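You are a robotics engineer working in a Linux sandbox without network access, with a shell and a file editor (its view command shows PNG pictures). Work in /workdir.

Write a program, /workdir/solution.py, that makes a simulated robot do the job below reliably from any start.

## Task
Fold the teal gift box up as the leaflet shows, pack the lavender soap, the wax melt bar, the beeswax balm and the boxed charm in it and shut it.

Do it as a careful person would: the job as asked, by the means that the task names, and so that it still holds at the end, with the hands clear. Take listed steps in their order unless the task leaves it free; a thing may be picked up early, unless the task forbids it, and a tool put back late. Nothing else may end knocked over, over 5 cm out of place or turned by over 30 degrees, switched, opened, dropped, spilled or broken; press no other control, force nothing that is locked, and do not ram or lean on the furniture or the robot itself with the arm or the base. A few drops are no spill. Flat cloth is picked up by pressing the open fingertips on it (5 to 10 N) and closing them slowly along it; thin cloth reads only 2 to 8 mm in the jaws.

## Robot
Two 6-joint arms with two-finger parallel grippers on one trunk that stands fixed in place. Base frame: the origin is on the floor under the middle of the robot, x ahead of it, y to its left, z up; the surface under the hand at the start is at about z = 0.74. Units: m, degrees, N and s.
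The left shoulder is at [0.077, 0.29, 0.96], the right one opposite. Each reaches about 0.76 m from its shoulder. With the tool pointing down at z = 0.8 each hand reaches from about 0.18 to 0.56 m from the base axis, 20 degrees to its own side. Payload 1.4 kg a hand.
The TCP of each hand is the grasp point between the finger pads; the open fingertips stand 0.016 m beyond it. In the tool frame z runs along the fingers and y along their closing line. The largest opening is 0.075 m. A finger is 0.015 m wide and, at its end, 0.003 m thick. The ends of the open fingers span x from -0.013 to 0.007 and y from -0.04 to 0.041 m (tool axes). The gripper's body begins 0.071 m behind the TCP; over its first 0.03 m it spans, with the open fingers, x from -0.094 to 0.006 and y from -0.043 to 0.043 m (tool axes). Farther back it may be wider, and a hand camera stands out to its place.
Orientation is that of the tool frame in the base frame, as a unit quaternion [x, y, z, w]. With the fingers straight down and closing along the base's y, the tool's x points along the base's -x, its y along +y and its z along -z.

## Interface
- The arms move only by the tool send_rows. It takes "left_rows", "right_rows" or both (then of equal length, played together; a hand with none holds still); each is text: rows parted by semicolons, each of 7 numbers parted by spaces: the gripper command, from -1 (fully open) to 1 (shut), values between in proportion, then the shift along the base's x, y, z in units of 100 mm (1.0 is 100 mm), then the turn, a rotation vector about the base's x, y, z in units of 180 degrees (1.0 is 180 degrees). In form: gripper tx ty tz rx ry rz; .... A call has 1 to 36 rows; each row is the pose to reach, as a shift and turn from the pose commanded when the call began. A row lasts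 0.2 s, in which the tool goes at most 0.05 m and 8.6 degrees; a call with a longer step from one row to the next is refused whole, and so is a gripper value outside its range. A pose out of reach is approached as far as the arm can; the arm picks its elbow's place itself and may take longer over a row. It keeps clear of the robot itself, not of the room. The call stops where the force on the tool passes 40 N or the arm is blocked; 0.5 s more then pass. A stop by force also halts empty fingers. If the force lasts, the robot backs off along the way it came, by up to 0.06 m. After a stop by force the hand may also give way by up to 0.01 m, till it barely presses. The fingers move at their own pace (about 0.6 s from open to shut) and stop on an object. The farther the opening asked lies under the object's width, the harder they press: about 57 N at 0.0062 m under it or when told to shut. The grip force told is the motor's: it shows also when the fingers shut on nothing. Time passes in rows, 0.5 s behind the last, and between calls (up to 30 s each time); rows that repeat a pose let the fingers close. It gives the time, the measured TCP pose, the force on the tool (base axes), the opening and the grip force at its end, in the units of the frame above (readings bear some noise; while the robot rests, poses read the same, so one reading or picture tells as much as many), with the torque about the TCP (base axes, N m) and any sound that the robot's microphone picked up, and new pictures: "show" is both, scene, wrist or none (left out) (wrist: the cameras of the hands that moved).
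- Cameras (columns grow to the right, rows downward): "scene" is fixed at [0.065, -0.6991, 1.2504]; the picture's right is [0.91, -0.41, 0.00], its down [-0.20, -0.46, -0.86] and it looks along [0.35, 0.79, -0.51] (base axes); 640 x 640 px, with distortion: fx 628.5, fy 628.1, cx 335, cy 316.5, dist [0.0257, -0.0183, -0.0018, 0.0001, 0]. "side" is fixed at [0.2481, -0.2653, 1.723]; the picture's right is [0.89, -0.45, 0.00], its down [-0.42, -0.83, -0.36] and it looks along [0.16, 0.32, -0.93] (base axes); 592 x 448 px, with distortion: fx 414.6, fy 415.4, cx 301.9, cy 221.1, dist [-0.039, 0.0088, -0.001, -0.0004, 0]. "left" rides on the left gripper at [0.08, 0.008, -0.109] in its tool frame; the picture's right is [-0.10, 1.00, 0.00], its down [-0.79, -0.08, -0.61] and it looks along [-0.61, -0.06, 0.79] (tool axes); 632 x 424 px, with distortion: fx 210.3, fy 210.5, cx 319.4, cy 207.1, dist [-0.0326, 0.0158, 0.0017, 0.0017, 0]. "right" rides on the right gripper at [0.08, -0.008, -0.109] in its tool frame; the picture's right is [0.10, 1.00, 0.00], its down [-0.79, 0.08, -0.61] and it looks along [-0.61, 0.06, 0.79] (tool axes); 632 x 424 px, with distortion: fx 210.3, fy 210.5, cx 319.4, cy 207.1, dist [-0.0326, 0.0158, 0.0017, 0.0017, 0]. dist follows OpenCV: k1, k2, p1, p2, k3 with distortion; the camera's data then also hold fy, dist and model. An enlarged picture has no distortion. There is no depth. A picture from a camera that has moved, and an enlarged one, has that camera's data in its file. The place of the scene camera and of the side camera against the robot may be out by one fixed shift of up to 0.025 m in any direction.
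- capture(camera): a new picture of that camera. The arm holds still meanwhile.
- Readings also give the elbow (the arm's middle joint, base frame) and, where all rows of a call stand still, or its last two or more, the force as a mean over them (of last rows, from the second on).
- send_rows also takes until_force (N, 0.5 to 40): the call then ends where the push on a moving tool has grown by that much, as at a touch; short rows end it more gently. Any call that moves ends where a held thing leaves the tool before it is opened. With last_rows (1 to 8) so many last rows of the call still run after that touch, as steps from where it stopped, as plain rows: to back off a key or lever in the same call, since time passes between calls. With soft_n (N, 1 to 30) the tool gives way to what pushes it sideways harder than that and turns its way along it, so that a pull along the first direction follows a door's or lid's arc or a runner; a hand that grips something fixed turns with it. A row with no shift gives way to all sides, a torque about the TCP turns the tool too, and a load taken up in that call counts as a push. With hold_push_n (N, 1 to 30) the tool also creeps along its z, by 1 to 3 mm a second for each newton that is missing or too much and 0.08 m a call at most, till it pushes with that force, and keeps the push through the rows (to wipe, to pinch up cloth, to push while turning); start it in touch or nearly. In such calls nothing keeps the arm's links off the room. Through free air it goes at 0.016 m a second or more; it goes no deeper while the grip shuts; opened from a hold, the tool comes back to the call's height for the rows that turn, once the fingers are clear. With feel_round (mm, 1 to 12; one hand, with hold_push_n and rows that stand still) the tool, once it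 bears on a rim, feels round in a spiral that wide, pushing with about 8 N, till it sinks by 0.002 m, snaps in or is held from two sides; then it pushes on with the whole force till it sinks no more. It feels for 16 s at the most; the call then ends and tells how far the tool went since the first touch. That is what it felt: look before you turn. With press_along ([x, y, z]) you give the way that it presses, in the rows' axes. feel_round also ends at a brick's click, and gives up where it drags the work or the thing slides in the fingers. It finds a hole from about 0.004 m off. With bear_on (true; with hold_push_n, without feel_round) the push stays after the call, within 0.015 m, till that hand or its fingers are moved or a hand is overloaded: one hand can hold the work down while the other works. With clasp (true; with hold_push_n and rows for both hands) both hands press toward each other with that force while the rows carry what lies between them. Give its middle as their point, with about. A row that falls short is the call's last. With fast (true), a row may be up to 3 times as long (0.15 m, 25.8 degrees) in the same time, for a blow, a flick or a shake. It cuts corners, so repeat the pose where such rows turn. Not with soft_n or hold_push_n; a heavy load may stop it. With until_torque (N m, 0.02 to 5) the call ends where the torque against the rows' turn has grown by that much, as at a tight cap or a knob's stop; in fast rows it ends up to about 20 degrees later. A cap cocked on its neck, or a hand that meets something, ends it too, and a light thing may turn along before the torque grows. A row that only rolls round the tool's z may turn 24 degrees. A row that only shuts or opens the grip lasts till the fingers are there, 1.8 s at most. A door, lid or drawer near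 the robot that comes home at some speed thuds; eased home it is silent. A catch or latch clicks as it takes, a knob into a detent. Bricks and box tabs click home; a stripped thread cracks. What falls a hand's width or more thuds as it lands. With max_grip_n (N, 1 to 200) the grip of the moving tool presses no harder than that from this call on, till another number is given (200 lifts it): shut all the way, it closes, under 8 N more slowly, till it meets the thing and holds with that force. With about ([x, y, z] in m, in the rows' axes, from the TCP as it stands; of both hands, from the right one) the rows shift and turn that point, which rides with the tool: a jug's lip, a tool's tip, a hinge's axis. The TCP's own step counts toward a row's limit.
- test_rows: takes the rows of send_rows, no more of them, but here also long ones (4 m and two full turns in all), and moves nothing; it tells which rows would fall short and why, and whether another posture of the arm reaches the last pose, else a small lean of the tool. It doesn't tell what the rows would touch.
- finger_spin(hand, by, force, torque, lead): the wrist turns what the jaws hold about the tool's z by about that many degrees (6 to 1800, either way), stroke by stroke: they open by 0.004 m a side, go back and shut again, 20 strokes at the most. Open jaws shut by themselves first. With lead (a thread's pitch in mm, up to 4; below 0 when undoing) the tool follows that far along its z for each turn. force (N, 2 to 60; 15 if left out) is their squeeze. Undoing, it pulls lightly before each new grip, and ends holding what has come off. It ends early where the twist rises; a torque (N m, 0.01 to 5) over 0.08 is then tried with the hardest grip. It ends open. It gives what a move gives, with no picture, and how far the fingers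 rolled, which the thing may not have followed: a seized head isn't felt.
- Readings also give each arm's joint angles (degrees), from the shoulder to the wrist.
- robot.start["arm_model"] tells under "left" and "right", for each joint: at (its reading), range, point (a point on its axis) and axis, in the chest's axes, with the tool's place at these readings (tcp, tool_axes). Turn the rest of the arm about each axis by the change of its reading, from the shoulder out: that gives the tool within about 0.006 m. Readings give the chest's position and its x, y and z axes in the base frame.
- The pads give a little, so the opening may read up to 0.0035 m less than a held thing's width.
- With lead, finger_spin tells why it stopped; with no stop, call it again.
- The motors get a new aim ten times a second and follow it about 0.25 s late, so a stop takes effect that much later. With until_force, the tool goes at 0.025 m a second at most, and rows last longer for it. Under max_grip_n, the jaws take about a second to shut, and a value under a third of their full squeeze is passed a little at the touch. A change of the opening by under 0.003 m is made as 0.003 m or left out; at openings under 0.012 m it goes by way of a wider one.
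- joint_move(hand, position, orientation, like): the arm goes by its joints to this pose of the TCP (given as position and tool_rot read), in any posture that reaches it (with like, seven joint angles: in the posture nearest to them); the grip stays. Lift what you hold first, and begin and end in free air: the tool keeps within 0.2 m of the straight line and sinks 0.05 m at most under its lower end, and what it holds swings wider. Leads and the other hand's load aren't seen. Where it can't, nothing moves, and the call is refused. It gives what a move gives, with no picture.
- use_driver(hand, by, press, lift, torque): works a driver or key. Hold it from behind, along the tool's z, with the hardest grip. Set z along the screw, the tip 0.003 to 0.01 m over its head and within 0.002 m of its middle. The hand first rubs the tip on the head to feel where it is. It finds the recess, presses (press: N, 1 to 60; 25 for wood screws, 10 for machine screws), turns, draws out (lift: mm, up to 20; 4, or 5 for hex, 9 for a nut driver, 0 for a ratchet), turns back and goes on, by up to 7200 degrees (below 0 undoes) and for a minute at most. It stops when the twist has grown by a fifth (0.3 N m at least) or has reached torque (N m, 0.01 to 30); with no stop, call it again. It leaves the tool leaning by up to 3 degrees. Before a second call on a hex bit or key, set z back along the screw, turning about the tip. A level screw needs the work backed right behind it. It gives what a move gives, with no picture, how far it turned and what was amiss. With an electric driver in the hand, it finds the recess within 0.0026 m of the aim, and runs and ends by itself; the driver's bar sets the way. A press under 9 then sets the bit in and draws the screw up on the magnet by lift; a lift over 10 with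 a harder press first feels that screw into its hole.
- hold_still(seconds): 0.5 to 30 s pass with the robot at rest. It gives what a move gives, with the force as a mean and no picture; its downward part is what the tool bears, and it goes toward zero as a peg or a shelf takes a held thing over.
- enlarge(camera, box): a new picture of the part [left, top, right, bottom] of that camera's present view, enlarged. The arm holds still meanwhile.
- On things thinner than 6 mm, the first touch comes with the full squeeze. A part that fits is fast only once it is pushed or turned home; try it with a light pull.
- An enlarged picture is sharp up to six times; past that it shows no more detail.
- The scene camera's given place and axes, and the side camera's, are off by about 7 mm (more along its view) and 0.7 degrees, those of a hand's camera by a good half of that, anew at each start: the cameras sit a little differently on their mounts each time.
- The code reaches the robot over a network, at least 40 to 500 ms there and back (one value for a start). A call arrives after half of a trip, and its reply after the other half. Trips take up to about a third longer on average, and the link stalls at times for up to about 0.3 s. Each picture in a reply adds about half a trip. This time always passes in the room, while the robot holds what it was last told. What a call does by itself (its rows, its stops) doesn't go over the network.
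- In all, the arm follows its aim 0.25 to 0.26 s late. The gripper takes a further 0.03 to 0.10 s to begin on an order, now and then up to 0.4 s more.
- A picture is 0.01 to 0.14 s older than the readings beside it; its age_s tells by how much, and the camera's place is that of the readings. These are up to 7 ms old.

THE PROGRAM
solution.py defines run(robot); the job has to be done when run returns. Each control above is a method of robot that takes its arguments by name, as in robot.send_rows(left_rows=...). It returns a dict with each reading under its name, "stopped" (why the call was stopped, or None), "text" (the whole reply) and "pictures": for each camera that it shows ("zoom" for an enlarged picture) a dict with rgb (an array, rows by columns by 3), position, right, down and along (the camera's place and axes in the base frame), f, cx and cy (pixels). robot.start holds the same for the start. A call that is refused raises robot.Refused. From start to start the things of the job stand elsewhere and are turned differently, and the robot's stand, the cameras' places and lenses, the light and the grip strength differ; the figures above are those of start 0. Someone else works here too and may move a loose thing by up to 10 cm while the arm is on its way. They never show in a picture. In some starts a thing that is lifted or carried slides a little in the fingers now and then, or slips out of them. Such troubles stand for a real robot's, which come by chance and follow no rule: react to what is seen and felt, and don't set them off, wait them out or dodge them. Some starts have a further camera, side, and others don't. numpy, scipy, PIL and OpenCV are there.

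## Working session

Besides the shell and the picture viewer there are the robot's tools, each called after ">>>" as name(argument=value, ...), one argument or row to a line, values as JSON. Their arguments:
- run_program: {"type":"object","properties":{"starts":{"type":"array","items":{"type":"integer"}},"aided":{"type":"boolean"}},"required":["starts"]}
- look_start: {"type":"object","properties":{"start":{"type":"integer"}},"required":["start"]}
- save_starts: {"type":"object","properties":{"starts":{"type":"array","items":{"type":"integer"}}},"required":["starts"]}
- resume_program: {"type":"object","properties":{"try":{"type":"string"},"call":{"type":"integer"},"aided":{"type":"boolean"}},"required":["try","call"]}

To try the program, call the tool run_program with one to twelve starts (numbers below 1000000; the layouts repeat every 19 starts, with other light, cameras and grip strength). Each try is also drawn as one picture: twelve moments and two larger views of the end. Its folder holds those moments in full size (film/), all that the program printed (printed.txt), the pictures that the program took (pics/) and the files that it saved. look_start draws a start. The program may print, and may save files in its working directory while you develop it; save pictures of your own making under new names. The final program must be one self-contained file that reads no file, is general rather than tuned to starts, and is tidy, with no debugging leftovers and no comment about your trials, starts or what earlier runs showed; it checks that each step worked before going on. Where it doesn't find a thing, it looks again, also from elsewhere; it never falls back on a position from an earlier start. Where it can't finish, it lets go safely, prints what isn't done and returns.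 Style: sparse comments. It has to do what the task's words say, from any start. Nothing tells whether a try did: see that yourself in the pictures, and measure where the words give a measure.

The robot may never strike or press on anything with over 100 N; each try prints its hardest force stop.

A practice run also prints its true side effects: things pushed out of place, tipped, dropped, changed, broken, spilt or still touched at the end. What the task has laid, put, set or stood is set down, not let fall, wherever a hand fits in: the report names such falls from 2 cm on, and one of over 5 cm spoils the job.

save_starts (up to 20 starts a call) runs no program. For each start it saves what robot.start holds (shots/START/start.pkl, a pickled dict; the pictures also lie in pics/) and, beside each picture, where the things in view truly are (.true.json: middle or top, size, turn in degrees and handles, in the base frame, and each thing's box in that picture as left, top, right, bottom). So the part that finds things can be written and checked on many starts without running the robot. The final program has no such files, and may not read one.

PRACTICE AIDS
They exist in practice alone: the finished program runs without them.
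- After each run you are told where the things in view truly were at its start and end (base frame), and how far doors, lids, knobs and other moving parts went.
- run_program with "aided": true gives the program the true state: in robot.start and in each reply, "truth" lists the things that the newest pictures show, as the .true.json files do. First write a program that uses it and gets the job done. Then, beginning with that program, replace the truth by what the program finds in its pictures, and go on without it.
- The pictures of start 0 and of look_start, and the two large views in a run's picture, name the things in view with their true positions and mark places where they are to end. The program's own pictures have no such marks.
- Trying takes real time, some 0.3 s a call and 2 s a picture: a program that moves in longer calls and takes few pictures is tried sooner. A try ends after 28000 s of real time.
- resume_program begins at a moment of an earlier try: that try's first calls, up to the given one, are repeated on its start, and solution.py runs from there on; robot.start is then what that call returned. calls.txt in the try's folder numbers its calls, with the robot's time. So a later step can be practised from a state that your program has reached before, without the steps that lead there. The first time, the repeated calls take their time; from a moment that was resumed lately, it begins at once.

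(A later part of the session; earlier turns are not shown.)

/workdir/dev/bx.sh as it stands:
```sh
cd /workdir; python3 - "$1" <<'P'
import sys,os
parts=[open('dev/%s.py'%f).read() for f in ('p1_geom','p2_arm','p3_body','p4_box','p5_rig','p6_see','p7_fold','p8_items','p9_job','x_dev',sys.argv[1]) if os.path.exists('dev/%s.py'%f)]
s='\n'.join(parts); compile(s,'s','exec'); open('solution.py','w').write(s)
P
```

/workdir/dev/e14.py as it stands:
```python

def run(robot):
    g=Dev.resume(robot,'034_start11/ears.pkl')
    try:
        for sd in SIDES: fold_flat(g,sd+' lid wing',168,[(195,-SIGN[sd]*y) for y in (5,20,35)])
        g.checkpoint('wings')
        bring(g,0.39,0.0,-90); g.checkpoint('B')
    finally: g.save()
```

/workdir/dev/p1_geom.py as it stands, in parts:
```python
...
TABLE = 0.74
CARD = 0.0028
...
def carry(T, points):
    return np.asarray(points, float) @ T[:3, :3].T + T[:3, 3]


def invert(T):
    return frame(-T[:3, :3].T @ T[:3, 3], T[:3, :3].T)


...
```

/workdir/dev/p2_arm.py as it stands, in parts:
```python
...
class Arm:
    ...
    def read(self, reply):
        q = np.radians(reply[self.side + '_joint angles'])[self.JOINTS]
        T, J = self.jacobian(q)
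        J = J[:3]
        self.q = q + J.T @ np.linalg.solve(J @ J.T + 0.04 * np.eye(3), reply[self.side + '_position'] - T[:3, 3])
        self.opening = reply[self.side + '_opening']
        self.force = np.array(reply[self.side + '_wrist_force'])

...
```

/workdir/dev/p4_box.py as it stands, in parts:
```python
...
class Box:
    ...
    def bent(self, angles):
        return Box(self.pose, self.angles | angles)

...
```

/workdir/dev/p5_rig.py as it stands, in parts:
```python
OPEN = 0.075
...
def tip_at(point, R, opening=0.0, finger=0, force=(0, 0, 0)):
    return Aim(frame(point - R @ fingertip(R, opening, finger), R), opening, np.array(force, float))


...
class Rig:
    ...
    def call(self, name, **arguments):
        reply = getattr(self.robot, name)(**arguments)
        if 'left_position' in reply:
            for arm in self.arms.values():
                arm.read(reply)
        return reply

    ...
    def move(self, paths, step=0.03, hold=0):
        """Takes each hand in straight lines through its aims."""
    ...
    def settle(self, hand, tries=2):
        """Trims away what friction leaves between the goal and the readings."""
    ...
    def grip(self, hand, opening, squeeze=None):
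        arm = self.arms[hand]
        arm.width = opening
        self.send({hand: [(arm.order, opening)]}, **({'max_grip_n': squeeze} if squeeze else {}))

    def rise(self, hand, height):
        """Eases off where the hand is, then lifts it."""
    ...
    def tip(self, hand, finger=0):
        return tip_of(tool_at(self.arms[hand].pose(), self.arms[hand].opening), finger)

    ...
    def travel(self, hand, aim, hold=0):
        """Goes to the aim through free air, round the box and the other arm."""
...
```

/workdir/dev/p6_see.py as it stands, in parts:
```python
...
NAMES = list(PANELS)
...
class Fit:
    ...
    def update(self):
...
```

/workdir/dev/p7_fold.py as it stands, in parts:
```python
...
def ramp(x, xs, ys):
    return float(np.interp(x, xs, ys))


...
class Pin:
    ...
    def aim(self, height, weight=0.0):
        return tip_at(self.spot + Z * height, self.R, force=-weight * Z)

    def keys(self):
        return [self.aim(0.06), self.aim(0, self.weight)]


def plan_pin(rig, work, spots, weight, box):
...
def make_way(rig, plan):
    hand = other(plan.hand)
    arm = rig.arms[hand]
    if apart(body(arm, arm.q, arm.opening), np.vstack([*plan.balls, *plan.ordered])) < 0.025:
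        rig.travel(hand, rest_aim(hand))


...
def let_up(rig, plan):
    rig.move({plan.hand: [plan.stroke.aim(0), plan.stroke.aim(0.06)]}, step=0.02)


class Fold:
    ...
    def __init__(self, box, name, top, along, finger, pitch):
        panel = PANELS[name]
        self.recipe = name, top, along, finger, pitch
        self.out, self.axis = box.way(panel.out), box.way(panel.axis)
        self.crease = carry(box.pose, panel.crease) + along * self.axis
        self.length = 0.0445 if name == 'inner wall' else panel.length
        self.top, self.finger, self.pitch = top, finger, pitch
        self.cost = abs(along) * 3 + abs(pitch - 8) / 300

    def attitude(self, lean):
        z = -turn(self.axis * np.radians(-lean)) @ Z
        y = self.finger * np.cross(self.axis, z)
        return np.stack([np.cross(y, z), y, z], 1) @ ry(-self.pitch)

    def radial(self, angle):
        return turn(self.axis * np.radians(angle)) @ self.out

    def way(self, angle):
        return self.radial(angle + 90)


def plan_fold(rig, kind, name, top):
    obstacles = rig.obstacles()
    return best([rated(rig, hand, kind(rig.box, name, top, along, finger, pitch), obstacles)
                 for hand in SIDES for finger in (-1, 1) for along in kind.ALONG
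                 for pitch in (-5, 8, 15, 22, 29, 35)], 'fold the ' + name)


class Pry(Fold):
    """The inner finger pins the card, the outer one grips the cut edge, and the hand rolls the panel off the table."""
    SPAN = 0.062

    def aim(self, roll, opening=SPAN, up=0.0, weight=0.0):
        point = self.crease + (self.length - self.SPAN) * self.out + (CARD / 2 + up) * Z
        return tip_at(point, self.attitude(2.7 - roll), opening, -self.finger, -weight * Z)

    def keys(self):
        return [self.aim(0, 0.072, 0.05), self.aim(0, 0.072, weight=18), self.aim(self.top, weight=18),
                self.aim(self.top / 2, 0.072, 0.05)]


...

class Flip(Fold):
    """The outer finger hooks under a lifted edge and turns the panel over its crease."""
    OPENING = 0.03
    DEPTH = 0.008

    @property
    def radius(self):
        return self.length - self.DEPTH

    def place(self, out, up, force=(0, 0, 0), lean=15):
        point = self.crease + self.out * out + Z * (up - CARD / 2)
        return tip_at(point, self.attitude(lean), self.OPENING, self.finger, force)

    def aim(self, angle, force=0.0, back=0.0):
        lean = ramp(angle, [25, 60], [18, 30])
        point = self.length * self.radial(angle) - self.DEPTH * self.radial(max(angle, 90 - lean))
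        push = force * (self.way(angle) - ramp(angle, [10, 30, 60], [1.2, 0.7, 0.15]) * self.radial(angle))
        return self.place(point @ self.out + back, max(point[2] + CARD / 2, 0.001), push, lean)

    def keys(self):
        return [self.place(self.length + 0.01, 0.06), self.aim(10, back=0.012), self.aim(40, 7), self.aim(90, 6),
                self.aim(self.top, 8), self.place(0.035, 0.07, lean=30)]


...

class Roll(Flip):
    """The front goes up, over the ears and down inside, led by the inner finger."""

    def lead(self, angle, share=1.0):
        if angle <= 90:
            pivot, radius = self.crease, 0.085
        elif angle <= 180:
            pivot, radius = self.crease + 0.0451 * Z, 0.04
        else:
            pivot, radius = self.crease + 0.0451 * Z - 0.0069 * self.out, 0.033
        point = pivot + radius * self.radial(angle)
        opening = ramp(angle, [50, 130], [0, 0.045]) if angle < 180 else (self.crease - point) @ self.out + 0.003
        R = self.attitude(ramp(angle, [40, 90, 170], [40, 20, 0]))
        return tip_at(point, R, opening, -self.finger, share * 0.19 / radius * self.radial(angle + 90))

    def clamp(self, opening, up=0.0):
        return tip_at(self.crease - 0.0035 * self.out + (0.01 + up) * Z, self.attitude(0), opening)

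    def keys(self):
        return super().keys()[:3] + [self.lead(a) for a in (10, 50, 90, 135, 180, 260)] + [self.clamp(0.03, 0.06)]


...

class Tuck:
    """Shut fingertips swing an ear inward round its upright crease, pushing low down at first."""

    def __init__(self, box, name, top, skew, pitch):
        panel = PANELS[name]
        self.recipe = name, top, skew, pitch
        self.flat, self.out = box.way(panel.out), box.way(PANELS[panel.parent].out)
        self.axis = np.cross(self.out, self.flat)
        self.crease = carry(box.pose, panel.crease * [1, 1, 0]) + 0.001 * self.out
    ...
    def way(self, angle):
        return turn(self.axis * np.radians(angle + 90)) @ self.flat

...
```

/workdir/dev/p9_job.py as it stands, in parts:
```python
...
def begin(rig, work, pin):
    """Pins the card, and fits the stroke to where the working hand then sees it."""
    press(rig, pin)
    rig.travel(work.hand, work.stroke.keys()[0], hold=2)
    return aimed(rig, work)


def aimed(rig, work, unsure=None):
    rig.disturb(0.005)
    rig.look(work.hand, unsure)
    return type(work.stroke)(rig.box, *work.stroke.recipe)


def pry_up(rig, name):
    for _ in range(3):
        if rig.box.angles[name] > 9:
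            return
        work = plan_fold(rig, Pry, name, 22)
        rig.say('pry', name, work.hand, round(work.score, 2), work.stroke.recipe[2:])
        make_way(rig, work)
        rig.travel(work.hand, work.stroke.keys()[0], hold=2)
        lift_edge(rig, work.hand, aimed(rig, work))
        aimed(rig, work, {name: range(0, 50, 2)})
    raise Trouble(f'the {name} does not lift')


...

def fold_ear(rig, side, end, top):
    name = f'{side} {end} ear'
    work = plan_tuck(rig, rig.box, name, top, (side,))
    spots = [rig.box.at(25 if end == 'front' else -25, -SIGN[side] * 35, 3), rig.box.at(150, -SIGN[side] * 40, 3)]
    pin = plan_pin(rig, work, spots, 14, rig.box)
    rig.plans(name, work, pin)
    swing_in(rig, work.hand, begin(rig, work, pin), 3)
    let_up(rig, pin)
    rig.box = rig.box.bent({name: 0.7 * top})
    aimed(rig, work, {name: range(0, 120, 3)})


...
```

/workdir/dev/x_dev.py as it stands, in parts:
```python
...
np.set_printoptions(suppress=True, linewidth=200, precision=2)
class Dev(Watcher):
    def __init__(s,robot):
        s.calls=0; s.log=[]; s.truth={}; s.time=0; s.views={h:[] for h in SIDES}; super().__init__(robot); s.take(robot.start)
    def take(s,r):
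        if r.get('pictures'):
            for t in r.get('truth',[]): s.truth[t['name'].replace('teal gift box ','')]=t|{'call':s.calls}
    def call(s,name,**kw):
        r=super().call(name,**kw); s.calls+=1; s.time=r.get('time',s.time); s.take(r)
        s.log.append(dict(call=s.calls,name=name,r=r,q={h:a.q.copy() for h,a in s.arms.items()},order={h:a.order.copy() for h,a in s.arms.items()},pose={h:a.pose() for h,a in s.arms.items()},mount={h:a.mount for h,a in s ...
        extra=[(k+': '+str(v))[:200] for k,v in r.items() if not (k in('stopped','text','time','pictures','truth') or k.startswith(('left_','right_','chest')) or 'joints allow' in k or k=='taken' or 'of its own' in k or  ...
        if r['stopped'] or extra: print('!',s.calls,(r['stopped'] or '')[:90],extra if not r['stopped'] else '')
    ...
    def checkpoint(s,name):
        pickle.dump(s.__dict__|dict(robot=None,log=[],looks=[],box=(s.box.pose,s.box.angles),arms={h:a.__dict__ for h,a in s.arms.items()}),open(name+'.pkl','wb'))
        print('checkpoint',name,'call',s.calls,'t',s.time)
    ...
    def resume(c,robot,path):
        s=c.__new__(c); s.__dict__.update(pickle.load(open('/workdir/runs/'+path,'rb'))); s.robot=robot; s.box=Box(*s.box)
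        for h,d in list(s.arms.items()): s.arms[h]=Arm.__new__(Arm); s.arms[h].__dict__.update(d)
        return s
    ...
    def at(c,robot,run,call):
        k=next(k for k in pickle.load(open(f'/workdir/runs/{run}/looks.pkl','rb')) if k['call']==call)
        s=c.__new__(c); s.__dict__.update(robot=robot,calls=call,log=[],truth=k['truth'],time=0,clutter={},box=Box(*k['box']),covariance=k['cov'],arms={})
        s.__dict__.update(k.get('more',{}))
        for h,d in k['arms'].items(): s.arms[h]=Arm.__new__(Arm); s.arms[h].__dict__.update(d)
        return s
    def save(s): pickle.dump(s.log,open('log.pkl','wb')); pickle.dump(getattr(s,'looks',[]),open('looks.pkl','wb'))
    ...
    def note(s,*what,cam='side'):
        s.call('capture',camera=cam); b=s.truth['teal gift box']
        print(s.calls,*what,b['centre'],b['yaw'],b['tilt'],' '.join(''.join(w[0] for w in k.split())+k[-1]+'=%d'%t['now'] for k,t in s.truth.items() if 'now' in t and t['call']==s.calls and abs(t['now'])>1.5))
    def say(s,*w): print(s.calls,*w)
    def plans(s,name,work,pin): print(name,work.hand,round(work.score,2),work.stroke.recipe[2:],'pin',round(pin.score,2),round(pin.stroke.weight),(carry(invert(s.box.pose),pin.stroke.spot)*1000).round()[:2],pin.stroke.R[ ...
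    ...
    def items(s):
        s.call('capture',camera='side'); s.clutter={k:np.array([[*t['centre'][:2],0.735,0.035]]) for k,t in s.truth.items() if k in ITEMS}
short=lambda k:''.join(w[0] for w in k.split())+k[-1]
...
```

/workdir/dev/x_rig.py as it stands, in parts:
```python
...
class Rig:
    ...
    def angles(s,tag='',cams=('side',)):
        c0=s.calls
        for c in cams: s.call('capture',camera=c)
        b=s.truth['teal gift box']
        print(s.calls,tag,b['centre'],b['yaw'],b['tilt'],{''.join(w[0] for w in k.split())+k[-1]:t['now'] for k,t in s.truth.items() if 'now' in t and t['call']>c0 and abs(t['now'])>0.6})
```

>>> resume_program(
  try="034_start11",
  call=155,
  aided=true,
)

```text
start 11: the program ran to its end; ended at 336 s after 54 calls; force stops 0; side effects: none; picture: runs/037_start11/film.png
truly, at the start (base frame, m): teal gift box middle [0.321, -0.014, 0.741], turned -98.0 degrees; lavender soap middle [0.537, 0.291, 0.749], turned 97.0 degrees; teal gift box inside top [0.323, -0.014, 0.743], turned -98.0 degrees; wax melt bar middle [0.45, 0.259, 0.748], turned 10.0 degrees; beeswax balm middle [0.235, -0.243, 0.749], turned 24.0 degrees; boxed charm middle [0.4, -0.397, 0.748], turned -47.0 degrees; teal gift box right side middle [0.305, -0.127, 0.741], turned to 0.0 degrees (shut 90.0, open 0.0); teal gift box left side middle [0.337, 0.099, 0.741], turned to 0.0 degrees (shut 90.0, open 0.0); teal gift box left front ear middle [0.236, 0.113, 0.741], turned to -0.0 degrees (shut 90.0, open 0.0); teal gift box right back ear middle [0.403, -0.141, 0.741], turned to 0.0 degrees (shut 90.0, open 0.0); teal gift box right front ear middle [0.204, -0.113, 0.741], turned to -0.0 degrees (shut 90.0, open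 0.0); teal gift box left back ear middle [0.435, 0.085, 0.741], turned to 0.0 degrees (shut 90.0, open 0.0); teal gift box front wall middle [0.223, 0.0, 0.741], turned to -0.0 degrees (shut 90.0, open 0.0); teal gift box wall top middle [0.197, 0.004, 0.741], turned to -0.0 degrees (shut 90.0, open 0.0); teal gift box back wall middle [0.419, -0.028, 0.741], turned to -0.0 degrees (shut 90.0, open 0.0); teal gift box inner wall middle [0.172, 0.007, 0.741], turned to -0.0 degrees (shut 90.0, open 0.0)
truly, at the end (base frame, m): teal gift box middle [0.374, -0.004, 0.742], turned -91.0 degrees; lavender soap middle [0.537, 0.291, 0.749], turned 97.0 degrees; teal gift box inside top [0.376, -0.004, 0.743], turned -91.0 degrees; wax melt bar middle [0.45, 0.259, 0.748], turned 10.0 degrees; beeswax balm middle [0.331, -0.417, 0.749], turned 24.0 degrees; boxed charm middle [0.453, -0.417, 0.748], turned -46.0 degrees; teal gift box right lid wing middle [0.569, -0.111, 0.743], turned to 4.5 degrees (shut 90.0, open 0.0); teal gift box right back ear middle [0.45, -0.076, 0.768], turned to 82.6 degrees (shut 90.0, open 0.0); teal gift box lid middle [0.567, -0.007, 0.741], turned to 0.0 degrees (shut 90.0, open 0.0); teal gift box back wall middle [0.473, -0.005, 0.742], turned to -0.1 degrees (shut 90.0, open 0.0); teal gift box right side middle [0.373, -0.1, 0.764], turned to 79.1 degrees (shut 90.0, open 0.0); teal gift box lid flap middle [0.657, -0.008, 0.742], turned to 0.0 degrees (shut 90.0, open 0.0); teal gift box left back ear middle [0.449, 0.066, 0.768], turned to 88.0 degrees (shut 90.0, open 0.0); teal gift box right front ear middle [0.294, -0.071, 0.769], turned to 76.7 degrees (shut 90.0, open 0.0); teal gift box left lid wing middle [0.572, 0.098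, 0.742], turned to 0.1 degrees (shut 90.0, open 0.0); teal gift box left side middle [0.375, 0.092, 0.764], turned to 79.2 degrees (shut 90.0, open 0.0)
truly, parts that move: teal gift box right side turns from 90 (shut) to 0 (open) degrees: 0 at the start, 0 to 79.1 on the way, 79.1 at the end; teal gift box left side turns from 90 (shut) to 0 (open) degrees: 0 at the start, 0 to 79.2 on the way, 79.2 at the end; teal gift box left front ear turns from 90 (shut) to 0 (open) degrees: -0 at the start, -0 to 75.8 on the way, 75.8 at the end; teal gift box right back ear turns from 90 (shut) to 0 (open) degrees: 0 at the start, 0 to 82.7 on the way, 82.6 at the end; teal gift box right front ear turns from 90 (shut) to 0 (open) degrees: -0 at the start, -0 to 76.8 on the way, 76.7 at the end; teal gift box left back ear turns from 90 (shut) to 0 (open) degrees: 0 at the start, 0 to 88 on the way, 88 at the end; teal gift box front wall turns from 90 (shut) to 0 (open) degrees: -0 at the start, -0 to 0.1 on the way, 0.1 at the end; teal gift box wall top turns from 90 (shut) to 0 (open) degrees: -0 at the start, -0.1 to -0 on the way, -0.1 at the end
left lid wing left ('left lid wing', 22, 0, 1, 29) 0.5613017945558874 18 12 0.062
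157  look l 114/120 [-1  4 -1] 
162 near [-22.2   0.3  44.6  -2. ] 0.0658 [-4.1  2.9 20.5] 0.1 [0.374, -0.002, 0.742]
165 shut [-19.    0.6  39.9  -1.8] 0.058 [-0.8  0.4 21. ] 0.0 [0.374, 0.0, 0.742]
168 3 [-19.7   0.5  39.3  -0.6] 0.058 [-2.6  5.3 19.5] 2.3 [0.374, 0.0, 0.742]
171 6 [-20.2   0.9  38.8   2.7] 0.058 [-3.6  4.7 19.7] 7.5 [0.374, 0.0, 0.742]
174 9 [-20.6   0.9  37.9   5.8] 0.0577 [-3.4  5.  20.3] 11.6 [0.374, 0.0, 0.742]
177 12 [-20.5   1.1  32.1   8.7] 0.0522 [-4.   3.2 20. ] 0.1 [0.374, 0.0, 0.742]
180 15 [-19.6   1.3  16.2   7.6] 0.0354 [-3.   2.4 19. ] 0.1 [0.374, 0.0, 0.742]
183 free [-16.4  49.   57.1  68.4] 0.0751 [-0.8  1.1 -0.9] 0.1 [0.374, 0.001, 0.742]
right lid wing right ('right lid wing', 24, 0.02, -1, 22) 0.8933333333333333 18 12 0.046
186  look r 116/121 [-1  0 -1] 
191 near [-5.2 -0.  46.5 -2. ] 0.0508 [-2.9 -2.2 18.7] 0.1 [0.375, -0.001, 0.742]
194 shut [-3.2 -0.  40.  -2. ] 0.0423 [-2.  -0.9 19.2] 0.1 [0.375, -0.002, 0.742]
197 6 [-4.2  0.1 38.8  1.8] 0.042 [-1.7 -2.5 18.4] 6.7 [0.375, -0.002, 0.742]
200 12 [-5.1  0.6 37.3  6.5] 0.0418 [-2.2 -4.1 18.8] 13.5 [0.375, -0.002, 0.742]
203 18 [-4.9  0.6 35.3 11.2] 0.0406 [-2.3 -3.2 18.7] 20.0 [0.375, -0.002, 0.742]
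206 24 [1.5 1.  2.5 1.3] 0.0 [-2.7 -0.4 16.1] 4.5 [0.375, -0.004, 0.742]
209 free [ 7.8 52.4 76.4 85.3] 0.0751 [4.3 2.2 1.1] 4.5 [0.374, -0.004, 0.742]
```

```bash
cd /workdir; cat > dev/e15.py <<'E'
def try_pinch(g,name,N,S,span,rolls,r0=0,assist=0):
    Pry.SPAN=span; w=plan_fold(g,Pry,name,max(rolls)); h=w.hand; f=w.stroke; print(name,h,f.recipe,w.score,N,S,span)
    make_way(g,w); g.travel(h,f.keys()[0],hold=2); f=aimed(g,w); arm=g.arms[h]; W=span
    def rep(tag,zoom=False):
        t=[g.tip(h,k)-f.crease for k in (-f.finger,f.finger)]
        if zoom: g.call('enlarge',camera=h,box=[235,130,405,240])
        g.call('capture',camera=h)
        print(g.calls,tag,np.array([[p@f.out,p[2]+CARD/2] for p in t]).ravel().round(4)*1000,arm.opening,arm.force,g.truth[name]['now'],g.truth['teal gift box']['centre'])
    A=lambda r,W,k=1:f.aim(r,W)._replace(opening=0,force=-N*Z-k*assist*f.out)
    g.move({h:[f.aim(r0,W+0.01,0.008)]}); g.settle(h)
    g.move({h:[f.aim(r0,W+0.01),f.aim(r0,W+0.01,0,N),f.aim(r0,W+0.003,0,N)]},step=0.005); rep('near')
    g.grip(h,0,10); rep('shut',True); W=arm.opening
    g.move({h:[A(1,W)]}); g.grip(h,0,S); rep('more',True)
    for r in rolls:
        g.move({h:[A(r,W)]}); rep(r,True)
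        if arm.opening<W-0.012: break
    g.grip(h,OPEN); g.rise(h,0.05); rep('free')
def run(robot):
    g=Dev.resume(robot,'034_start11/ears.pkl')
    try:
        try_pinch(g,'left lid wing',20,17,0.047,[7,13,17,21,25],0,5)
        try_pinch(g,'right lid wing',20,12,0.047,[7,13,17,21,25,30],-2.5,0)
    finally: g.save()
E
sh dev/bx.sh e15
```

```text
(no output)
```

>>> resume_program(
  try="034_start11",
  call=155,
  aided=true,
)

```text
start 11: the program ran to its end; ended at 342 s after 59 calls; force stops 0; side effects: none; picture: runs/038_start11/film.png
truly, at the start (base frame, m): teal gift box middle [0.321, -0.014, 0.741], turned -98.0 degrees; lavender soap middle [0.537, 0.291, 0.749], turned 97.0 degrees; teal gift box inside top [0.323, -0.014, 0.743], turned -98.0 degrees; wax melt bar middle [0.45, 0.259, 0.748], turned 10.0 degrees; beeswax balm middle [0.235, -0.243, 0.749], turned 24.0 degrees; boxed charm middle [0.4, -0.397, 0.748], turned -47.0 degrees; teal gift box right side middle [0.305, -0.127, 0.741], turned to 0.0 degrees (shut 90.0, open 0.0); teal gift box left side middle [0.337, 0.099, 0.741], turned to 0.0 degrees (shut 90.0, open 0.0); teal gift box left front ear middle [0.236, 0.113, 0.741], turned to -0.0 degrees (shut 90.0, open 0.0); teal gift box right back ear middle [0.403, -0.141, 0.741], turned to 0.0 degrees (shut 90.0, open 0.0); teal gift box right front ear middle [0.204, -0.113, 0.741], turned to -0.0 degrees (shut 90.0, open 0.0); teal gift box left back ear middle [0.435, 0.085, 0.741], turned to 0.0 degrees (shut 90.0, open 0.0); teal gift box front wall middle [0.223, 0.0, 0.741], turned to -0.0 degrees (shut 90.0, open 0.0); teal gift box wall top middle [0.197, 0.004, 0.741], turned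 to -0.0 degrees (shut 90.0, open 0.0); teal gift box back wall middle [0.419, -0.028, 0.741], turned to -0.0 degrees (shut 90.0, open 0.0); teal gift box inner wall middle [0.172, 0.007, 0.741], turned to -0.0 degrees (shut 90.0, open 0.0)
truly, at the end (base frame, m): teal gift box middle [0.375, -0.004, 0.742], turned -91.0 degrees; lavender soap middle [0.537, 0.291, 0.749], turned 97.0 degrees; teal gift box inside top [0.377, -0.004, 0.743], turned -91.0 degrees; wax melt bar middle [0.45, 0.259, 0.748], turned 10.0 degrees; beeswax balm middle [0.331, -0.417, 0.749], turned 24.0 degrees; boxed charm middle [0.453, -0.417, 0.748], turned -46.0 degrees; teal gift box right lid wing middle [0.57, -0.111, 0.742], turned to 0.2 degrees (shut 90.0, open 0.0); teal gift box right back ear middle [0.451, -0.076, 0.768], turned to 82.7 degrees (shut 90.0, open 0.0); teal gift box lid middle [0.569, -0.007, 0.741], turned to 0.0 degrees (shut 90.0, open 0.0); teal gift box back wall middle [0.475, -0.006, 0.742], turned to -0.0 degrees (shut 90.0, open 0.0); teal gift box lid flap middle [0.658, -0.009, 0.742], turned to 0.1 degrees (shut 90.0, open 0.0); teal gift box right side middle [0.374, -0.1, 0.764], turned to 79.1 degrees (shut 90.0, open 0.0); teal gift box left back ear middle [0.451, 0.065, 0.768], turned to 88.0 degrees (shut 90.0, open 0.0); teal gift box left lid wing middle [0.573, 0.097, 0.744], turned to 8.0 degrees (shut 90.0, open 0.0); teal gift box left side middle [0.377, 0.092, 0.764], turned to 79.2 degrees (shut 90.0, open 0.0); teal gift box right front ear middle [0.295, -0.071, 0.769], turned to 76.7 degrees (shut 90.0, open 0.0)
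truly, parts that move: teal gift box right side turns from 90 (shut) to 0 (open) degrees: 0 at the start, 0 to 79.1 on the way, 79.1 at the end; teal gift box left side turns from 90 (shut) to 0 (open) degrees: 0 at the start, 0 to 79.2 on the way, 79.2 at the end; teal gift box left front ear turns from 90 (shut) to 0 (open) degrees: -0 at the start, -0 to 75.8 on the way, 75.8 at the end; teal gift box right back ear turns from 90 (shut) to 0 (open) degrees: 0 at the start, 0 to 82.7 on the way, 82.7 at the end; teal gift box right front ear turns from 90 (shut) to 0 (open) degrees: -0 at the start, -0 to 76.8 on the way, 76.7 at the end; teal gift box left back ear turns from 90 (shut) to 0 (open) degrees: 0 at the start, 0 to 88 on the way, 88 at the end; teal gift box front wall turns from 90 (shut) to 0 (open) degrees: -0 at the start, -0 to 0.1 on the way, 0.1 at the end; teal gift box wall top turns from 90 (shut) to 0 (open) degrees: -0 at the start, -0.1 to -0 on the way, -0.1 at the end
left lid wing left ('left lid wing', 25, 0, 1, 29) 0.7380571712576296 20 17 0.047
157  look l 109/113 [-1  4 -1] 
162 near [-7.3 -0.5 44.4 -2.6] 0.0508 [-3.1  3.7 21.8] 0.1 [0.374, -0.002, 0.742]
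165 shut [-5.8 -0.9 39.6 -2.9] 0.0444 [-1.7  1.6 22.7] 0.1 [0.374, -0.001, 0.742]
169 more [-9.5  0.4 35.5 -1.8] 0.0441 [-1.5  7.1 21.6] 0.4 [0.374, -0.001, 0.742]
172 7 [-10.3   0.7  34.8   2.6] 0.0441 [-3.6  8.1 21.7] 7.6 [0.374, -0.001, 0.742]
175 13 [-10.5   0.5  33.8   6.8] 0.0438 [-4.5  8.  21. ] 15.0 [0.374, -0.001, 0.742]
178 17 [-10.4   0.7  32.8   9.9] 0.0432 [-3.8  7.7 20.4] 19.7 [0.374, -0.001, 0.742]
181 21 [-6.7  1.  31.4 12.9] 0.0389 [-0.4  5.9 21. ] 24.1 [0.374, -0.001, 0.742]
184 25 [-2.1  1.1 30.7 14. ] 0.0342 [-2.7  6.7 20.4] 26.1 [0.374, -0.001, 0.742]
187 free [ 2.4 51.7 70.  86. ] 0.0748 [-1.   0.4 -1.4] 8.0 [0.374, -0.001, 0.742]
right lid wing right ('right lid wing', 30, 0, -1, 29) 0.7191430029244266 20 12 0.047
190  look r 88/106 [-1  0 -1] llwg=0/8~0
195 near [-3.6 -1.3 48.1 -3.7] 0.0508 [-2.3 -0.3 21.9] 0.1 [0.374, -0.001, 0.742]
198 shut [ 3.4 -2.  40.9 -4. ] 0.0365 [-3.  -1.8 23. ] 0.0 [0.375, -0.003, 0.742]
202 more [ 2.3 -1.6 39.8 -1.7] 0.0365 [-2.5 -3.8 21.3] 2.7 [0.375, -0.003, 0.742]
205 7 [ 1.4 -1.2 38.4  2. ] 0.0362 [-1.8 -3.1 21.8] 8.6 [0.375, -0.003, 0.742]
208 13 [ 0.7 -0.7 37.3  6.4] 0.0362 [-3.  -3.7 21.3] 14.7 [0.375, -0.003, 0.742]
211 17 [ 5.5 -0.2  6.5  0.1] 0.0 [-0.8  0.6 18.1] 0.1 [0.376, -0.004, 0.742]
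214 free [ 5.9 48.8 76.6 75.2] 0.0745 [-0.5 -0.2 -1.4] 0.2 [0.375, -0.004, 0.742]
```

```bash
cd /workdir; python3 - <<'E'
s=open('dev/p7_fold.py').read()
a=s.index('    SPAN = 0.062'); b=s.index('class Flip(')
s=s[:a]+'''    INSIDE = 0.014

    def aim(self, roll, slack=0.01, up=0.0, weight=0.0, inward=0.0):
        point = self.crease - self.INSIDE * self.out + (CARD / 2 + up) * Z
        return tip_at(point, self.attitude(2.7 - roll), self.length + self.INSIDE + slack, -self.finger,
                      -weight * Z - inward * self.out)

    def rolled(self, roll):
        return self.aim(roll, -0.003, weight=20, inward=ramp(roll, [0, 20], [5, 7]))._replace(opening=0.0)

    def keys(self):
        return [self.aim(0, up=0.05), self.aim(0, weight=20), self.rolled(self.top), self.aim(self.top / 2, up=0.05)]


def lift_edge(rig, hand, pry):
    rig.move({hand: [pry.aim(0, up=0.008)]})
    rig.settle(hand)
    rig.move({hand: [pry.aim(0), pry.aim(0, weight=20), pry.aim(0, 0.003, weight=20)]}, step=0.005)
    try:
        rig.grip(hand, 0.0, 10)
        rig.move({hand: [pry.rolled(0)]})
        rig.grip(hand, 0.0, 18)
        for rolls in (np.arange(2, pry.top + 1, 2), [pry.top / 2]):
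            if rig.arms[hand].opening > pry.length - 0.008:
                rig.move({hand: [pry.rolled(roll) for roll in rolls]}, hold=len(rolls) // 2)
                rig.note('  rolled', rig.arms[hand].opening, cam=hand)
    finally:
        rig.grip(hand, pry.aim(0).opening)
        rig.rise(hand, 0.05)


'''+s[b:]
open('dev/p7_fold.py','w').write(s)
s=open('dev/p9_job.py').read().replace("Pry, name, 22","Pry, name, 24").replace("rig.box.angles[name] > 9","rig.box.angles[name] > 7")
open('dev/p9_job.py','w').write(s)
E
sh dev/bx.sh e14
```

```text
(no output)
```

>>> resume_program(
  try="034_start11",
  call=155,
  aided=true,
)

```text
start 11: the program ran to its end; ended at 439 s after 87 calls; force stops 0; side effects: none; picture: runs/039_start11/film.png
truly, at the start (base frame, m): teal gift box middle [0.321, -0.014, 0.741], turned -98.0 degrees; lavender soap middle [0.537, 0.291, 0.749], turned 97.0 degrees; teal gift box inside top [0.323, -0.014, 0.743], turned -98.0 degrees; wax melt bar middle [0.45, 0.259, 0.748], turned 10.0 degrees; beeswax balm middle [0.235, -0.243, 0.749], turned 24.0 degrees; boxed charm middle [0.4, -0.397, 0.748], turned -47.0 degrees; teal gift box right side middle [0.305, -0.127, 0.741], turned to 0.0 degrees (shut 90.0, open 0.0); teal gift box left side middle [0.337, 0.099, 0.741], turned to 0.0 degrees (shut 90.0, open 0.0); teal gift box left front ear middle [0.236, 0.113, 0.741], turned to -0.0 degrees (shut 90.0, open 0.0); teal gift box right back ear middle [0.403, -0.141, 0.741], turned to 0.0 degrees (shut 90.0, open 0.0); teal gift box right front ear middle [0.204, -0.113, 0.741], turned to -0.0 degrees (shut 90.0, open 0.0); teal gift box left back ear middle [0.435, 0.085, 0.741], turned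 to 0.0 degrees (shut 90.0, open 0.0); teal gift box front wall middle [0.223, 0.0, 0.741], turned to -0.0 degrees (shut 90.0, open 0.0); teal gift box wall top middle [0.197, 0.004, 0.741], turned to -0.0 degrees (shut 90.0, open 0.0); teal gift box back wall middle [0.419, -0.028, 0.741], turned to -0.0 degrees (shut 90.0, open 0.0); teal gift box inner wall middle [0.172, 0.007, 0.741], turned to -0.0 degrees (shut 90.0, open 0.0)
truly, at the end (base frame, m): teal gift box middle [0.392, 0.003, 0.742], turned -179.0 degrees; lavender soap middle [0.537, 0.291, 0.749], turned 97.0 degrees; teal gift box inside top [0.392, 0.001, 0.743], turned -179.0 degrees; wax melt bar middle [0.45, 0.259, 0.748], turned 10.0 degrees; beeswax balm middle [0.331, -0.417, 0.749], turned 24.0 degrees; boxed charm middle [0.453, -0.417, 0.748], turned -46.0 degrees; teal gift box right side middle [0.294, 0.001, 0.763], turned to 75.2 degrees (shut 90.0, open 0.0); teal gift box right back ear middle [0.32, -0.075, 0.77], turned to 82.6 degrees (shut 90.0, open 0.0); teal gift box right front ear middle [0.32, 0.082, 0.77], turned to 76.6 degrees (shut 90.0, open 0.0); teal gift box back wall middle [0.393, -0.096, 0.742], turned to -0.0 degrees (shut 90.0, open 0.0); teal gift box front wall middle [0.39, 0.102, 0.742], turned to 0.1 degrees (shut 90.0, open 0.0); teal gift box right lid wing middle [0.311, -0.194, 0.758], turned to 100.4 degrees (shut 90.0, open 0.0); teal gift box left back ear middle [0.464, -0.07, 0.768], turned to 87.9 degrees (shut 90.0, open 0.0); teal gift box wall top middle [0.389, 0.128, 0.742], turned to -0.1 degrees (shut 90.0, open 0.0); teal gift box lid flap middle [0.397, -0.28, 0.742], turned to 0.1 degrees (shut 90.0, open 0.0); teal gift box left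 front ear middle [0.459, 0.085, 0.769], turned to 75.7 degrees (shut 90.0, open 0.0)
truly, parts that move: teal gift box right side turns from 90 (shut) to 0 (open) degrees: 0 at the start, 0 to 79.1 on the way, 75.2 at the end; teal gift box left side turns from 90 (shut) to 0 (open) degrees: 0 at the start, 0 to 79.2 on the way, 79.2 at the end; teal gift box left front ear turns from 90 (shut) to 0 (open) degrees: -0 at the start, -0 to 75.8 on the way, 75.7 at the end; teal gift box right back ear turns from 90 (shut) to 0 (open) degrees: 0 at the start, 0 to 82.7 on the way, 82.6 at the end; teal gift box right front ear turns from 90 (shut) to 0 (open) degrees: -0 at the start, -0 to 76.8 on the way, 76.6 at the end; teal gift box left back ear turns from 90 (shut) to 0 (open) degrees: 0 at the start, 0 to 88 on the way, 87.9 at the end; teal gift box front wall turns from 90 (shut) to 0 (open) degrees: -0 at the start, -0 to 0.1 on the way, 0.1 at the end; teal gift box wall top turns from 90 (shut) to 0 (open) degrees: -0 at the start, -0.1 to -0 on the way, -0.1 at the end
155 pry left lid wing left 0.6 (0, 1, 29)
157  look l 113/118 [-1  3  0] 
166   rolled 0.04 [0.374, -0.001, 0.742] -90.0 0 rse=79 rfer=76 lber=88 llwg=29
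168   rolled 0.0342 [0.374, -0.001, 0.742] -90.0 0 rse=79 rfer=76 lber=88 llwg=15
171  look l 98/101 [-2  2 -1] llwg=12/12~2
left lid wing left 0.98 (0, 1, 15) pin 0.78 17 [195. -20.] [ 0.22  0.24 -0.95]
177  look l 104/109 [-2  2 -1] 
179   sweep 36 5 [ 4.9 -0.4]
180   sweep 48 5.5 [10.4  0.3]
181   sweep 51 6.5 [9.  0.1]
182   sweep 55 7.4 [ 4.8 -1.8]
183   sweep 68 7.9 [-17.5  -0.3]
184   sweep 124 6.1 [-6.  -2.7]
185   sweep 157 4.9 [-4.1 -1.2]
186   sweep 168 4.3 [ 0.6 -1.1]
190  look l 170/174 [-1  4 -1] llwg=102/101~1
190 pry right lid wing right 0.68 (0.02, -1, 22)
192  look r 115/120 [-3  1 -1] 
201   rolled 0.0383 [0.374, -0.007, 0.742] -91.0 0 rse=79 lse=79 rber=82 lber=88 llwg=101 rlwg=28
203   rolled 0.0325 [0.374, -0.006, 0.742] -91.0 0 rse=79 lse=79 rber=82 lber=88 llwg=101 rlwg=14
206  look r 98/104 [-4  1 -1] rlwg=10/10~2
right lid wing right 0.98 (0, -1, 15) pin 0.73 17 [195.  20.] [ 0.34 -0.33 -0.88]
211  look r 92/104 [-1  2 -1] 
213   sweep 33 5 [2.  0.1]
214   sweep 52 5.2 [12.   1.3]
215   sweep 52 6.4 [9.4 0.6]
216   sweep 56 7.3 [8.7 0.1]
217   sweep 61 8.2 [-12.2  -2.1]
218   sweep 106 6.9 [-9.2 -2.7]
219   sweep 146 5.4 [-4.2 -2.6]
220   sweep 168 4.6 [-0.2 -1.3]
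224  look r 162/165 [ 0  1 -1] rlwg=98/100~1
checkpoint wings call 224 t 402.9
224 haul right right side 0.58
227  look r 207/250 [-2  7 -1] rlwg=95/100~1
229   grip 0.0023
233  look r 164/191 [0 0 0] 
233 haul left right side 1.0
236  look l 190/214 [0 1 0] 
238   grip 0.0023
242  look l 192/214 [-3  0 -1] 
checkpoint B call 242 t 438.3
```

```bash
cd /workdir; python3 - <<'E'
s=open('dev/p7_fold.py').read()
s=s.replace("self.length = 0.0445 if name == 'inner wall' else panel.length","self.length = {'front wall': 0.0965, 'wall top': 0.0514}.get(name, panel.length)")
s=s.replace("    INSIDE = 0.014\n","    INSIDE = 0.013\n")
s=s.replace("push = force * (self.way(angle) - ramp(angle, [10, 30, 60], [1.2, 0.7, 0.15]) * self.radial(angle))",
"""push = self.way(angle) - ramp(angle, [10, 30, 60], [1.2, 0.7, 0.15]) * self.radial(angle)
        push *= force * ramp(angle, [15, 30, 50, 75], [1, 1.35, 1.35, 1])""")
a=s.index('class Roll('); b=s.index('class Tuck:')
s=s[:a]+'''class Roll(Fold):
    """The inner finger leads the front up, over the ears and down inside, while the outer one backs the wall."""
    ALONG = 0,

    def lead(self, angle, share=1.0):
        if angle <= 90:
            pivot, radius = self.crease, 0.086
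        elif angle <= 180:
            pivot, radius = self.crease + 0.0451 * Z, 0.04
        else:
            pivot, radius = self.crease + 0.0451 * Z - 0.0069 * self.out, 0.033
        point = pivot + radius * self.radial(angle)
        point[2] = max(point[2], TABLE + 0.001)
        lean = ramp(angle, [40, 90, 195, 250], [40, 22, 22, 0])
        spread = ((self.crease - point) @ self.out + 0.002) / np.cos(np.radians(lean))
        opening = ramp(angle, [50, 130], [0, 0.045]) if angle < 180 else spread
        return tip_at(point, self.attitude(lean), opening, -self.finger, share * 0.2 / radius * self.way(angle))

    def under(self, reach):
        return tip_at(self.crease + reach * self.out, self.attitude(40))

    def clamp(self, opening, up=0.0):
        return tip_at(self.crease - 0.0035 * self.out + (0.01 + up) * Z, self.attitude(0), opening)

    def keys(self):
        return [tip_at(self.crease + 0.11 * self.out + 0.06 * Z, self.attitude(20)), self.under(0.11)] \\
            + [self.lead(a) for a in (10, 50, 90, 135, 180, 210, 260)] + [self.clamp(0.03, 0.06)]


def roll_over(rig, hand, roll):
    rig.move({hand: [roll.under(0.11), roll.under(0.092)]}, step=0.008)
    rig.note('under', carry(invert(rig.box.pose), rig.tip(hand, -roll.finger)) * 1000)
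    for angles in ([8, 16, 24, 32], [40, 50, 60], [70, 80, 90], [105, 120, 135], [150, 165, 180], [195, 210, 225], [240, 250, 260]):
        rig.move({hand: [roll.lead(a) for a in angles]}, step=0.008)
        rig.note(angles[-1], carry(invert(rig.box.pose), rig.tip(hand, -roll.finger)) * 1000, cam='scene')
    rig.move({hand: [roll.clamp(0.013)]})
    rig.grip(hand, 0.0, 30)
    rig.note('squeezed', rig.arms[hand].opening)
    rig.grip(hand, 0.03)
    rig.move({hand: [roll.clamp(0.03, 0.06)]})
    rig.note('free')


'''+s[b:]
open('dev/p7_fold.py','w').write(s)
s=open('dev/p9_job.py').read()
s=s.replace("def fold_ear(",'''def fold_front(rig):
    pry_up(rig, 'wall top')
    work = plan_fold(rig, Roll, 'front wall', 90)
    pin = plan_pin(rig, work, [rig.box.at(30, y, 3) for y in (0, 40, -40)], 22, rig.box)
    rig.plans('front', work, pin)
    roll = begin(rig, work, pin)
    rig.checkpoint('pinned')
    roll_over(rig, work.hand, roll)
    let_up(rig, pin)
    rig.box = rig.box.bent(dict.fromkeys(('front wall', 'wall top', 'inner wall'), 90))
    aimed(rig, work, {'front wall': range(0, 120, 3)})


def fold_ear(''')
open('dev/p9_job.py','w').write(s)
s=open('dev/x_dev.py').read()
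s=s.replace("""' '.join(''.join(w[0] for w in k.split())+k[-1]+'=%d'%t['now'] for k,t in s.truth.items() if 'now' in t and t['call']==s.calls and abs(t['now'])>1.5))""",
"""' '.join(short(k)+'=%d'%s.truth[k]['now'] for k in NAMES[1:] if k in s.truth and s.truth[k]['call']==s.calls and abs(s.truth[k]['now']-s.told.get(k,0))>1.5 and not s.told.update({k:s.truth[k]['now']})))""")
s=s.replace("class Dev(Watcher):\n","class Dev(Watcher):\n    told={}\n")
open('dev/x_dev.py','w').write(s)
open('dev/e14.py','w').write('''
def run(robot):
    g=Dev.resume(robot,'039_start11/B.pkl')
    try:
        fold_front(g); g.checkpoint('front')
    finally: g.save()
''')
E
sh dev/bx.sh e14
```

```text
(no output)
```

>>> resume_program(
  try="039_start11",
  call=242,
  aided=true,
)

```text
start 11: the program crashed; ended at 517 s after 46 calls; force stops 0; side effects: none; picture: runs/040_start11/film.png
truly, at the start (base frame, m): teal gift box middle [0.321, -0.014, 0.741], turned -98.0 degrees; lavender soap middle [0.537, 0.291, 0.749], turned 97.0 degrees; teal gift box inside top [0.323, -0.014, 0.743], turned -98.0 degrees; wax melt bar middle [0.45, 0.259, 0.748], turned 10.0 degrees; beeswax balm middle [0.235, -0.243, 0.749], turned 24.0 degrees; boxed charm middle [0.4, -0.397, 0.748], turned -47.0 degrees; teal gift box right side middle [0.305, -0.127, 0.741], turned to 0.0 degrees (shut 90.0, open 0.0); teal gift box left side middle [0.337, 0.099, 0.741], turned to 0.0 degrees (shut 90.0, open 0.0); teal gift box left front ear middle [0.236, 0.113, 0.741], turned to -0.0 degrees (shut 90.0, open 0.0); teal gift box right back ear middle [0.403, -0.141, 0.741], turned to 0.0 degrees (shut 90.0, open 0.0); teal gift box right front ear middle [0.204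, -0.113, 0.741], turned to -0.0 degrees (shut 90.0, open 0.0); teal gift box left back ear middle [0.435, 0.085, 0.741], turned to 0.0 degrees (shut 90.0, open 0.0); teal gift box front wall middle [0.223, 0.0, 0.741], turned to -0.0 degrees (shut 90.0, open 0.0); teal gift box wall top middle [0.197, 0.004, 0.741], turned to -0.0 degrees (shut 90.0, open 0.0); teal gift box back wall middle [0.419, -0.028, 0.741], turned to -0.0 degrees (shut 90.0, open 0.0); teal gift box inner wall middle [0.172, 0.007, 0.741], turned to -0.0 degrees (shut 90.0, open 0.0)
truly, at the end (base frame, m): teal gift box middle [0.389, -0.071, 0.742], turned 177.0 degrees; lavender soap middle [0.537, 0.291, 0.749], turned 97.0 degrees; teal gift box inside top [0.389, -0.073, 0.743], turned 177.0 degrees; wax melt bar middle [0.45, 0.259, 0.748], turned 10.0 degrees; beeswax balm middle [0.331, -0.417, 0.749], turned 24.0 degrees; boxed charm middle [0.453, -0.417, 0.748], turned -46.0 degrees; teal gift box inner wall middle [0.396, 0.08, 0.744], turned to 5.6 degrees (shut 90.0, open 0.0); teal gift box wall top middle [0.395, 0.054, 0.741], turned to 0.0 degrees (shut 90.0, open 0.0); teal gift box front wall middle [0.394, 0.028, 0.742], turned to -0.0 degrees (shut 90.0, open 0.0); teal gift box left front ear middle [0.461, 0.009, 0.768], turned to 70.7 degrees (shut 90.0, open 0.0); teal gift box right front ear middle [0.323, 0.012, 0.77], turned to 76.2 degrees (shut 90.0, open 0.0); teal gift box right lid wing middle [0.296, -0.263, 0.758], turned to 100.3 degrees (shut 90.0, open 0.0); teal gift box left side middle [0.484, -0.075, 0.764], turned to 81.1 degrees (shut 90.0, open 0.0); teal gift box right side middle [0.292, -0.066, 0.763], turned to 75.2 degrees (shut 90.0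, open 0.0); teal gift box lid middle [0.38, -0.264, 0.741], turned to 0.0 degrees (shut 90.0, open 0.0); teal gift box lid flap middle [0.376, -0.353, 0.742], turned to 0.1 degrees (shut 90.0, open 0.0)
truly, parts that move: teal gift box right side turns from 90 (shut) to 0 (open) degrees: 0 at the start, 0 to 79.1 on the way, 75.2 at the end; teal gift box left side turns from 90 (shut) to 0 (open) degrees: 0 at the start, 0 to 81.1 on the way, 81.1 at the end; teal gift box left front ear turns from 90 (shut) to 0 (open) degrees: -0 at the start, -0 to 75.8 on the way, 70.7 at the end; teal gift box right back ear turns from 90 (shut) to 0 (open) degrees: 0 at the start, 0 to 82.7 on the way, 82.6 at the end; teal gift box right front ear turns from 90 (shut) to 0 (open) degrees: -0 at the start, -0 to 76.8 on the way, 76.2 at the end; teal gift box left back ear turns from 90 (shut) to 0 (open) degrees: 0 at the start, 0 to 88 on the way, 87.8 at the end; teal gift box front wall turns from 90 (shut) to 0 (open) degrees: -0 at the start, -0.1 to 0.1 on the way, -0 at the end; teal gift box wall top turns from 90 (shut) to 0 (open) degrees: -0 at the start, -0.1 to 12.6 on the way, 0 at the end
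242 pry wall top left 1.0 (0, 1, 8)
244  look l 165/174 [-2  2  0] 
253   rolled 0.0 [0.391, 0.006, 0.742] -179.0 0 lse=79 lfer=75 lber=87 rse=75 rfer=76 rber=82
256  look l 114/121 [-3  1 -1] wtp=0/1~2
256 pry wall top left 1.0 (0, 1, 8)
258  look l 168/177 [-1  2 -1] 
267   rolled 0.0496 [0.391, 0.005, 0.742] -179.0 0 wtp=12 iwl=16 lse=81 lfer=71 rlwg=100
269   rolled 0.0452 [0.391, -0.001, 0.742] -179.0 0 wtp=2 iwl=11
272  look l 100/107 [-2  1 -1] wtp=2/0~2
272 pry wall top left 1.0 (0, 1, 8)
274  look l 165/176 [-2  1 -1] 
283   rolled 0.051 [0.387, -0.026, 0.742] 178.0 0 wtp=12 iwl=20
285   rolled 0.0452 [0.387, -0.031, 0.742] 178.0 0 wtp=2 iwl=15
288  look l 130/136 [-3  0  0] wtp=5/0~2 iwl=0/6~0
Traceback (most recent call last):
  File "solution.py", line 1391, in run
    fold_front(g); g.checkpoint('front')
    ~~~~~~~~~~^^^
  File "solution.py", line 1292, in fold_front
    pry_up(rig, 'wall top')
    ~~~~~~^^^^^^^^^^^^^^^^^
  File "solution.py", line 1273, in pry_up
    raise Trouble(f'the {name} does not lift')
<run_path>.Trouble: the wall top does not lift
```

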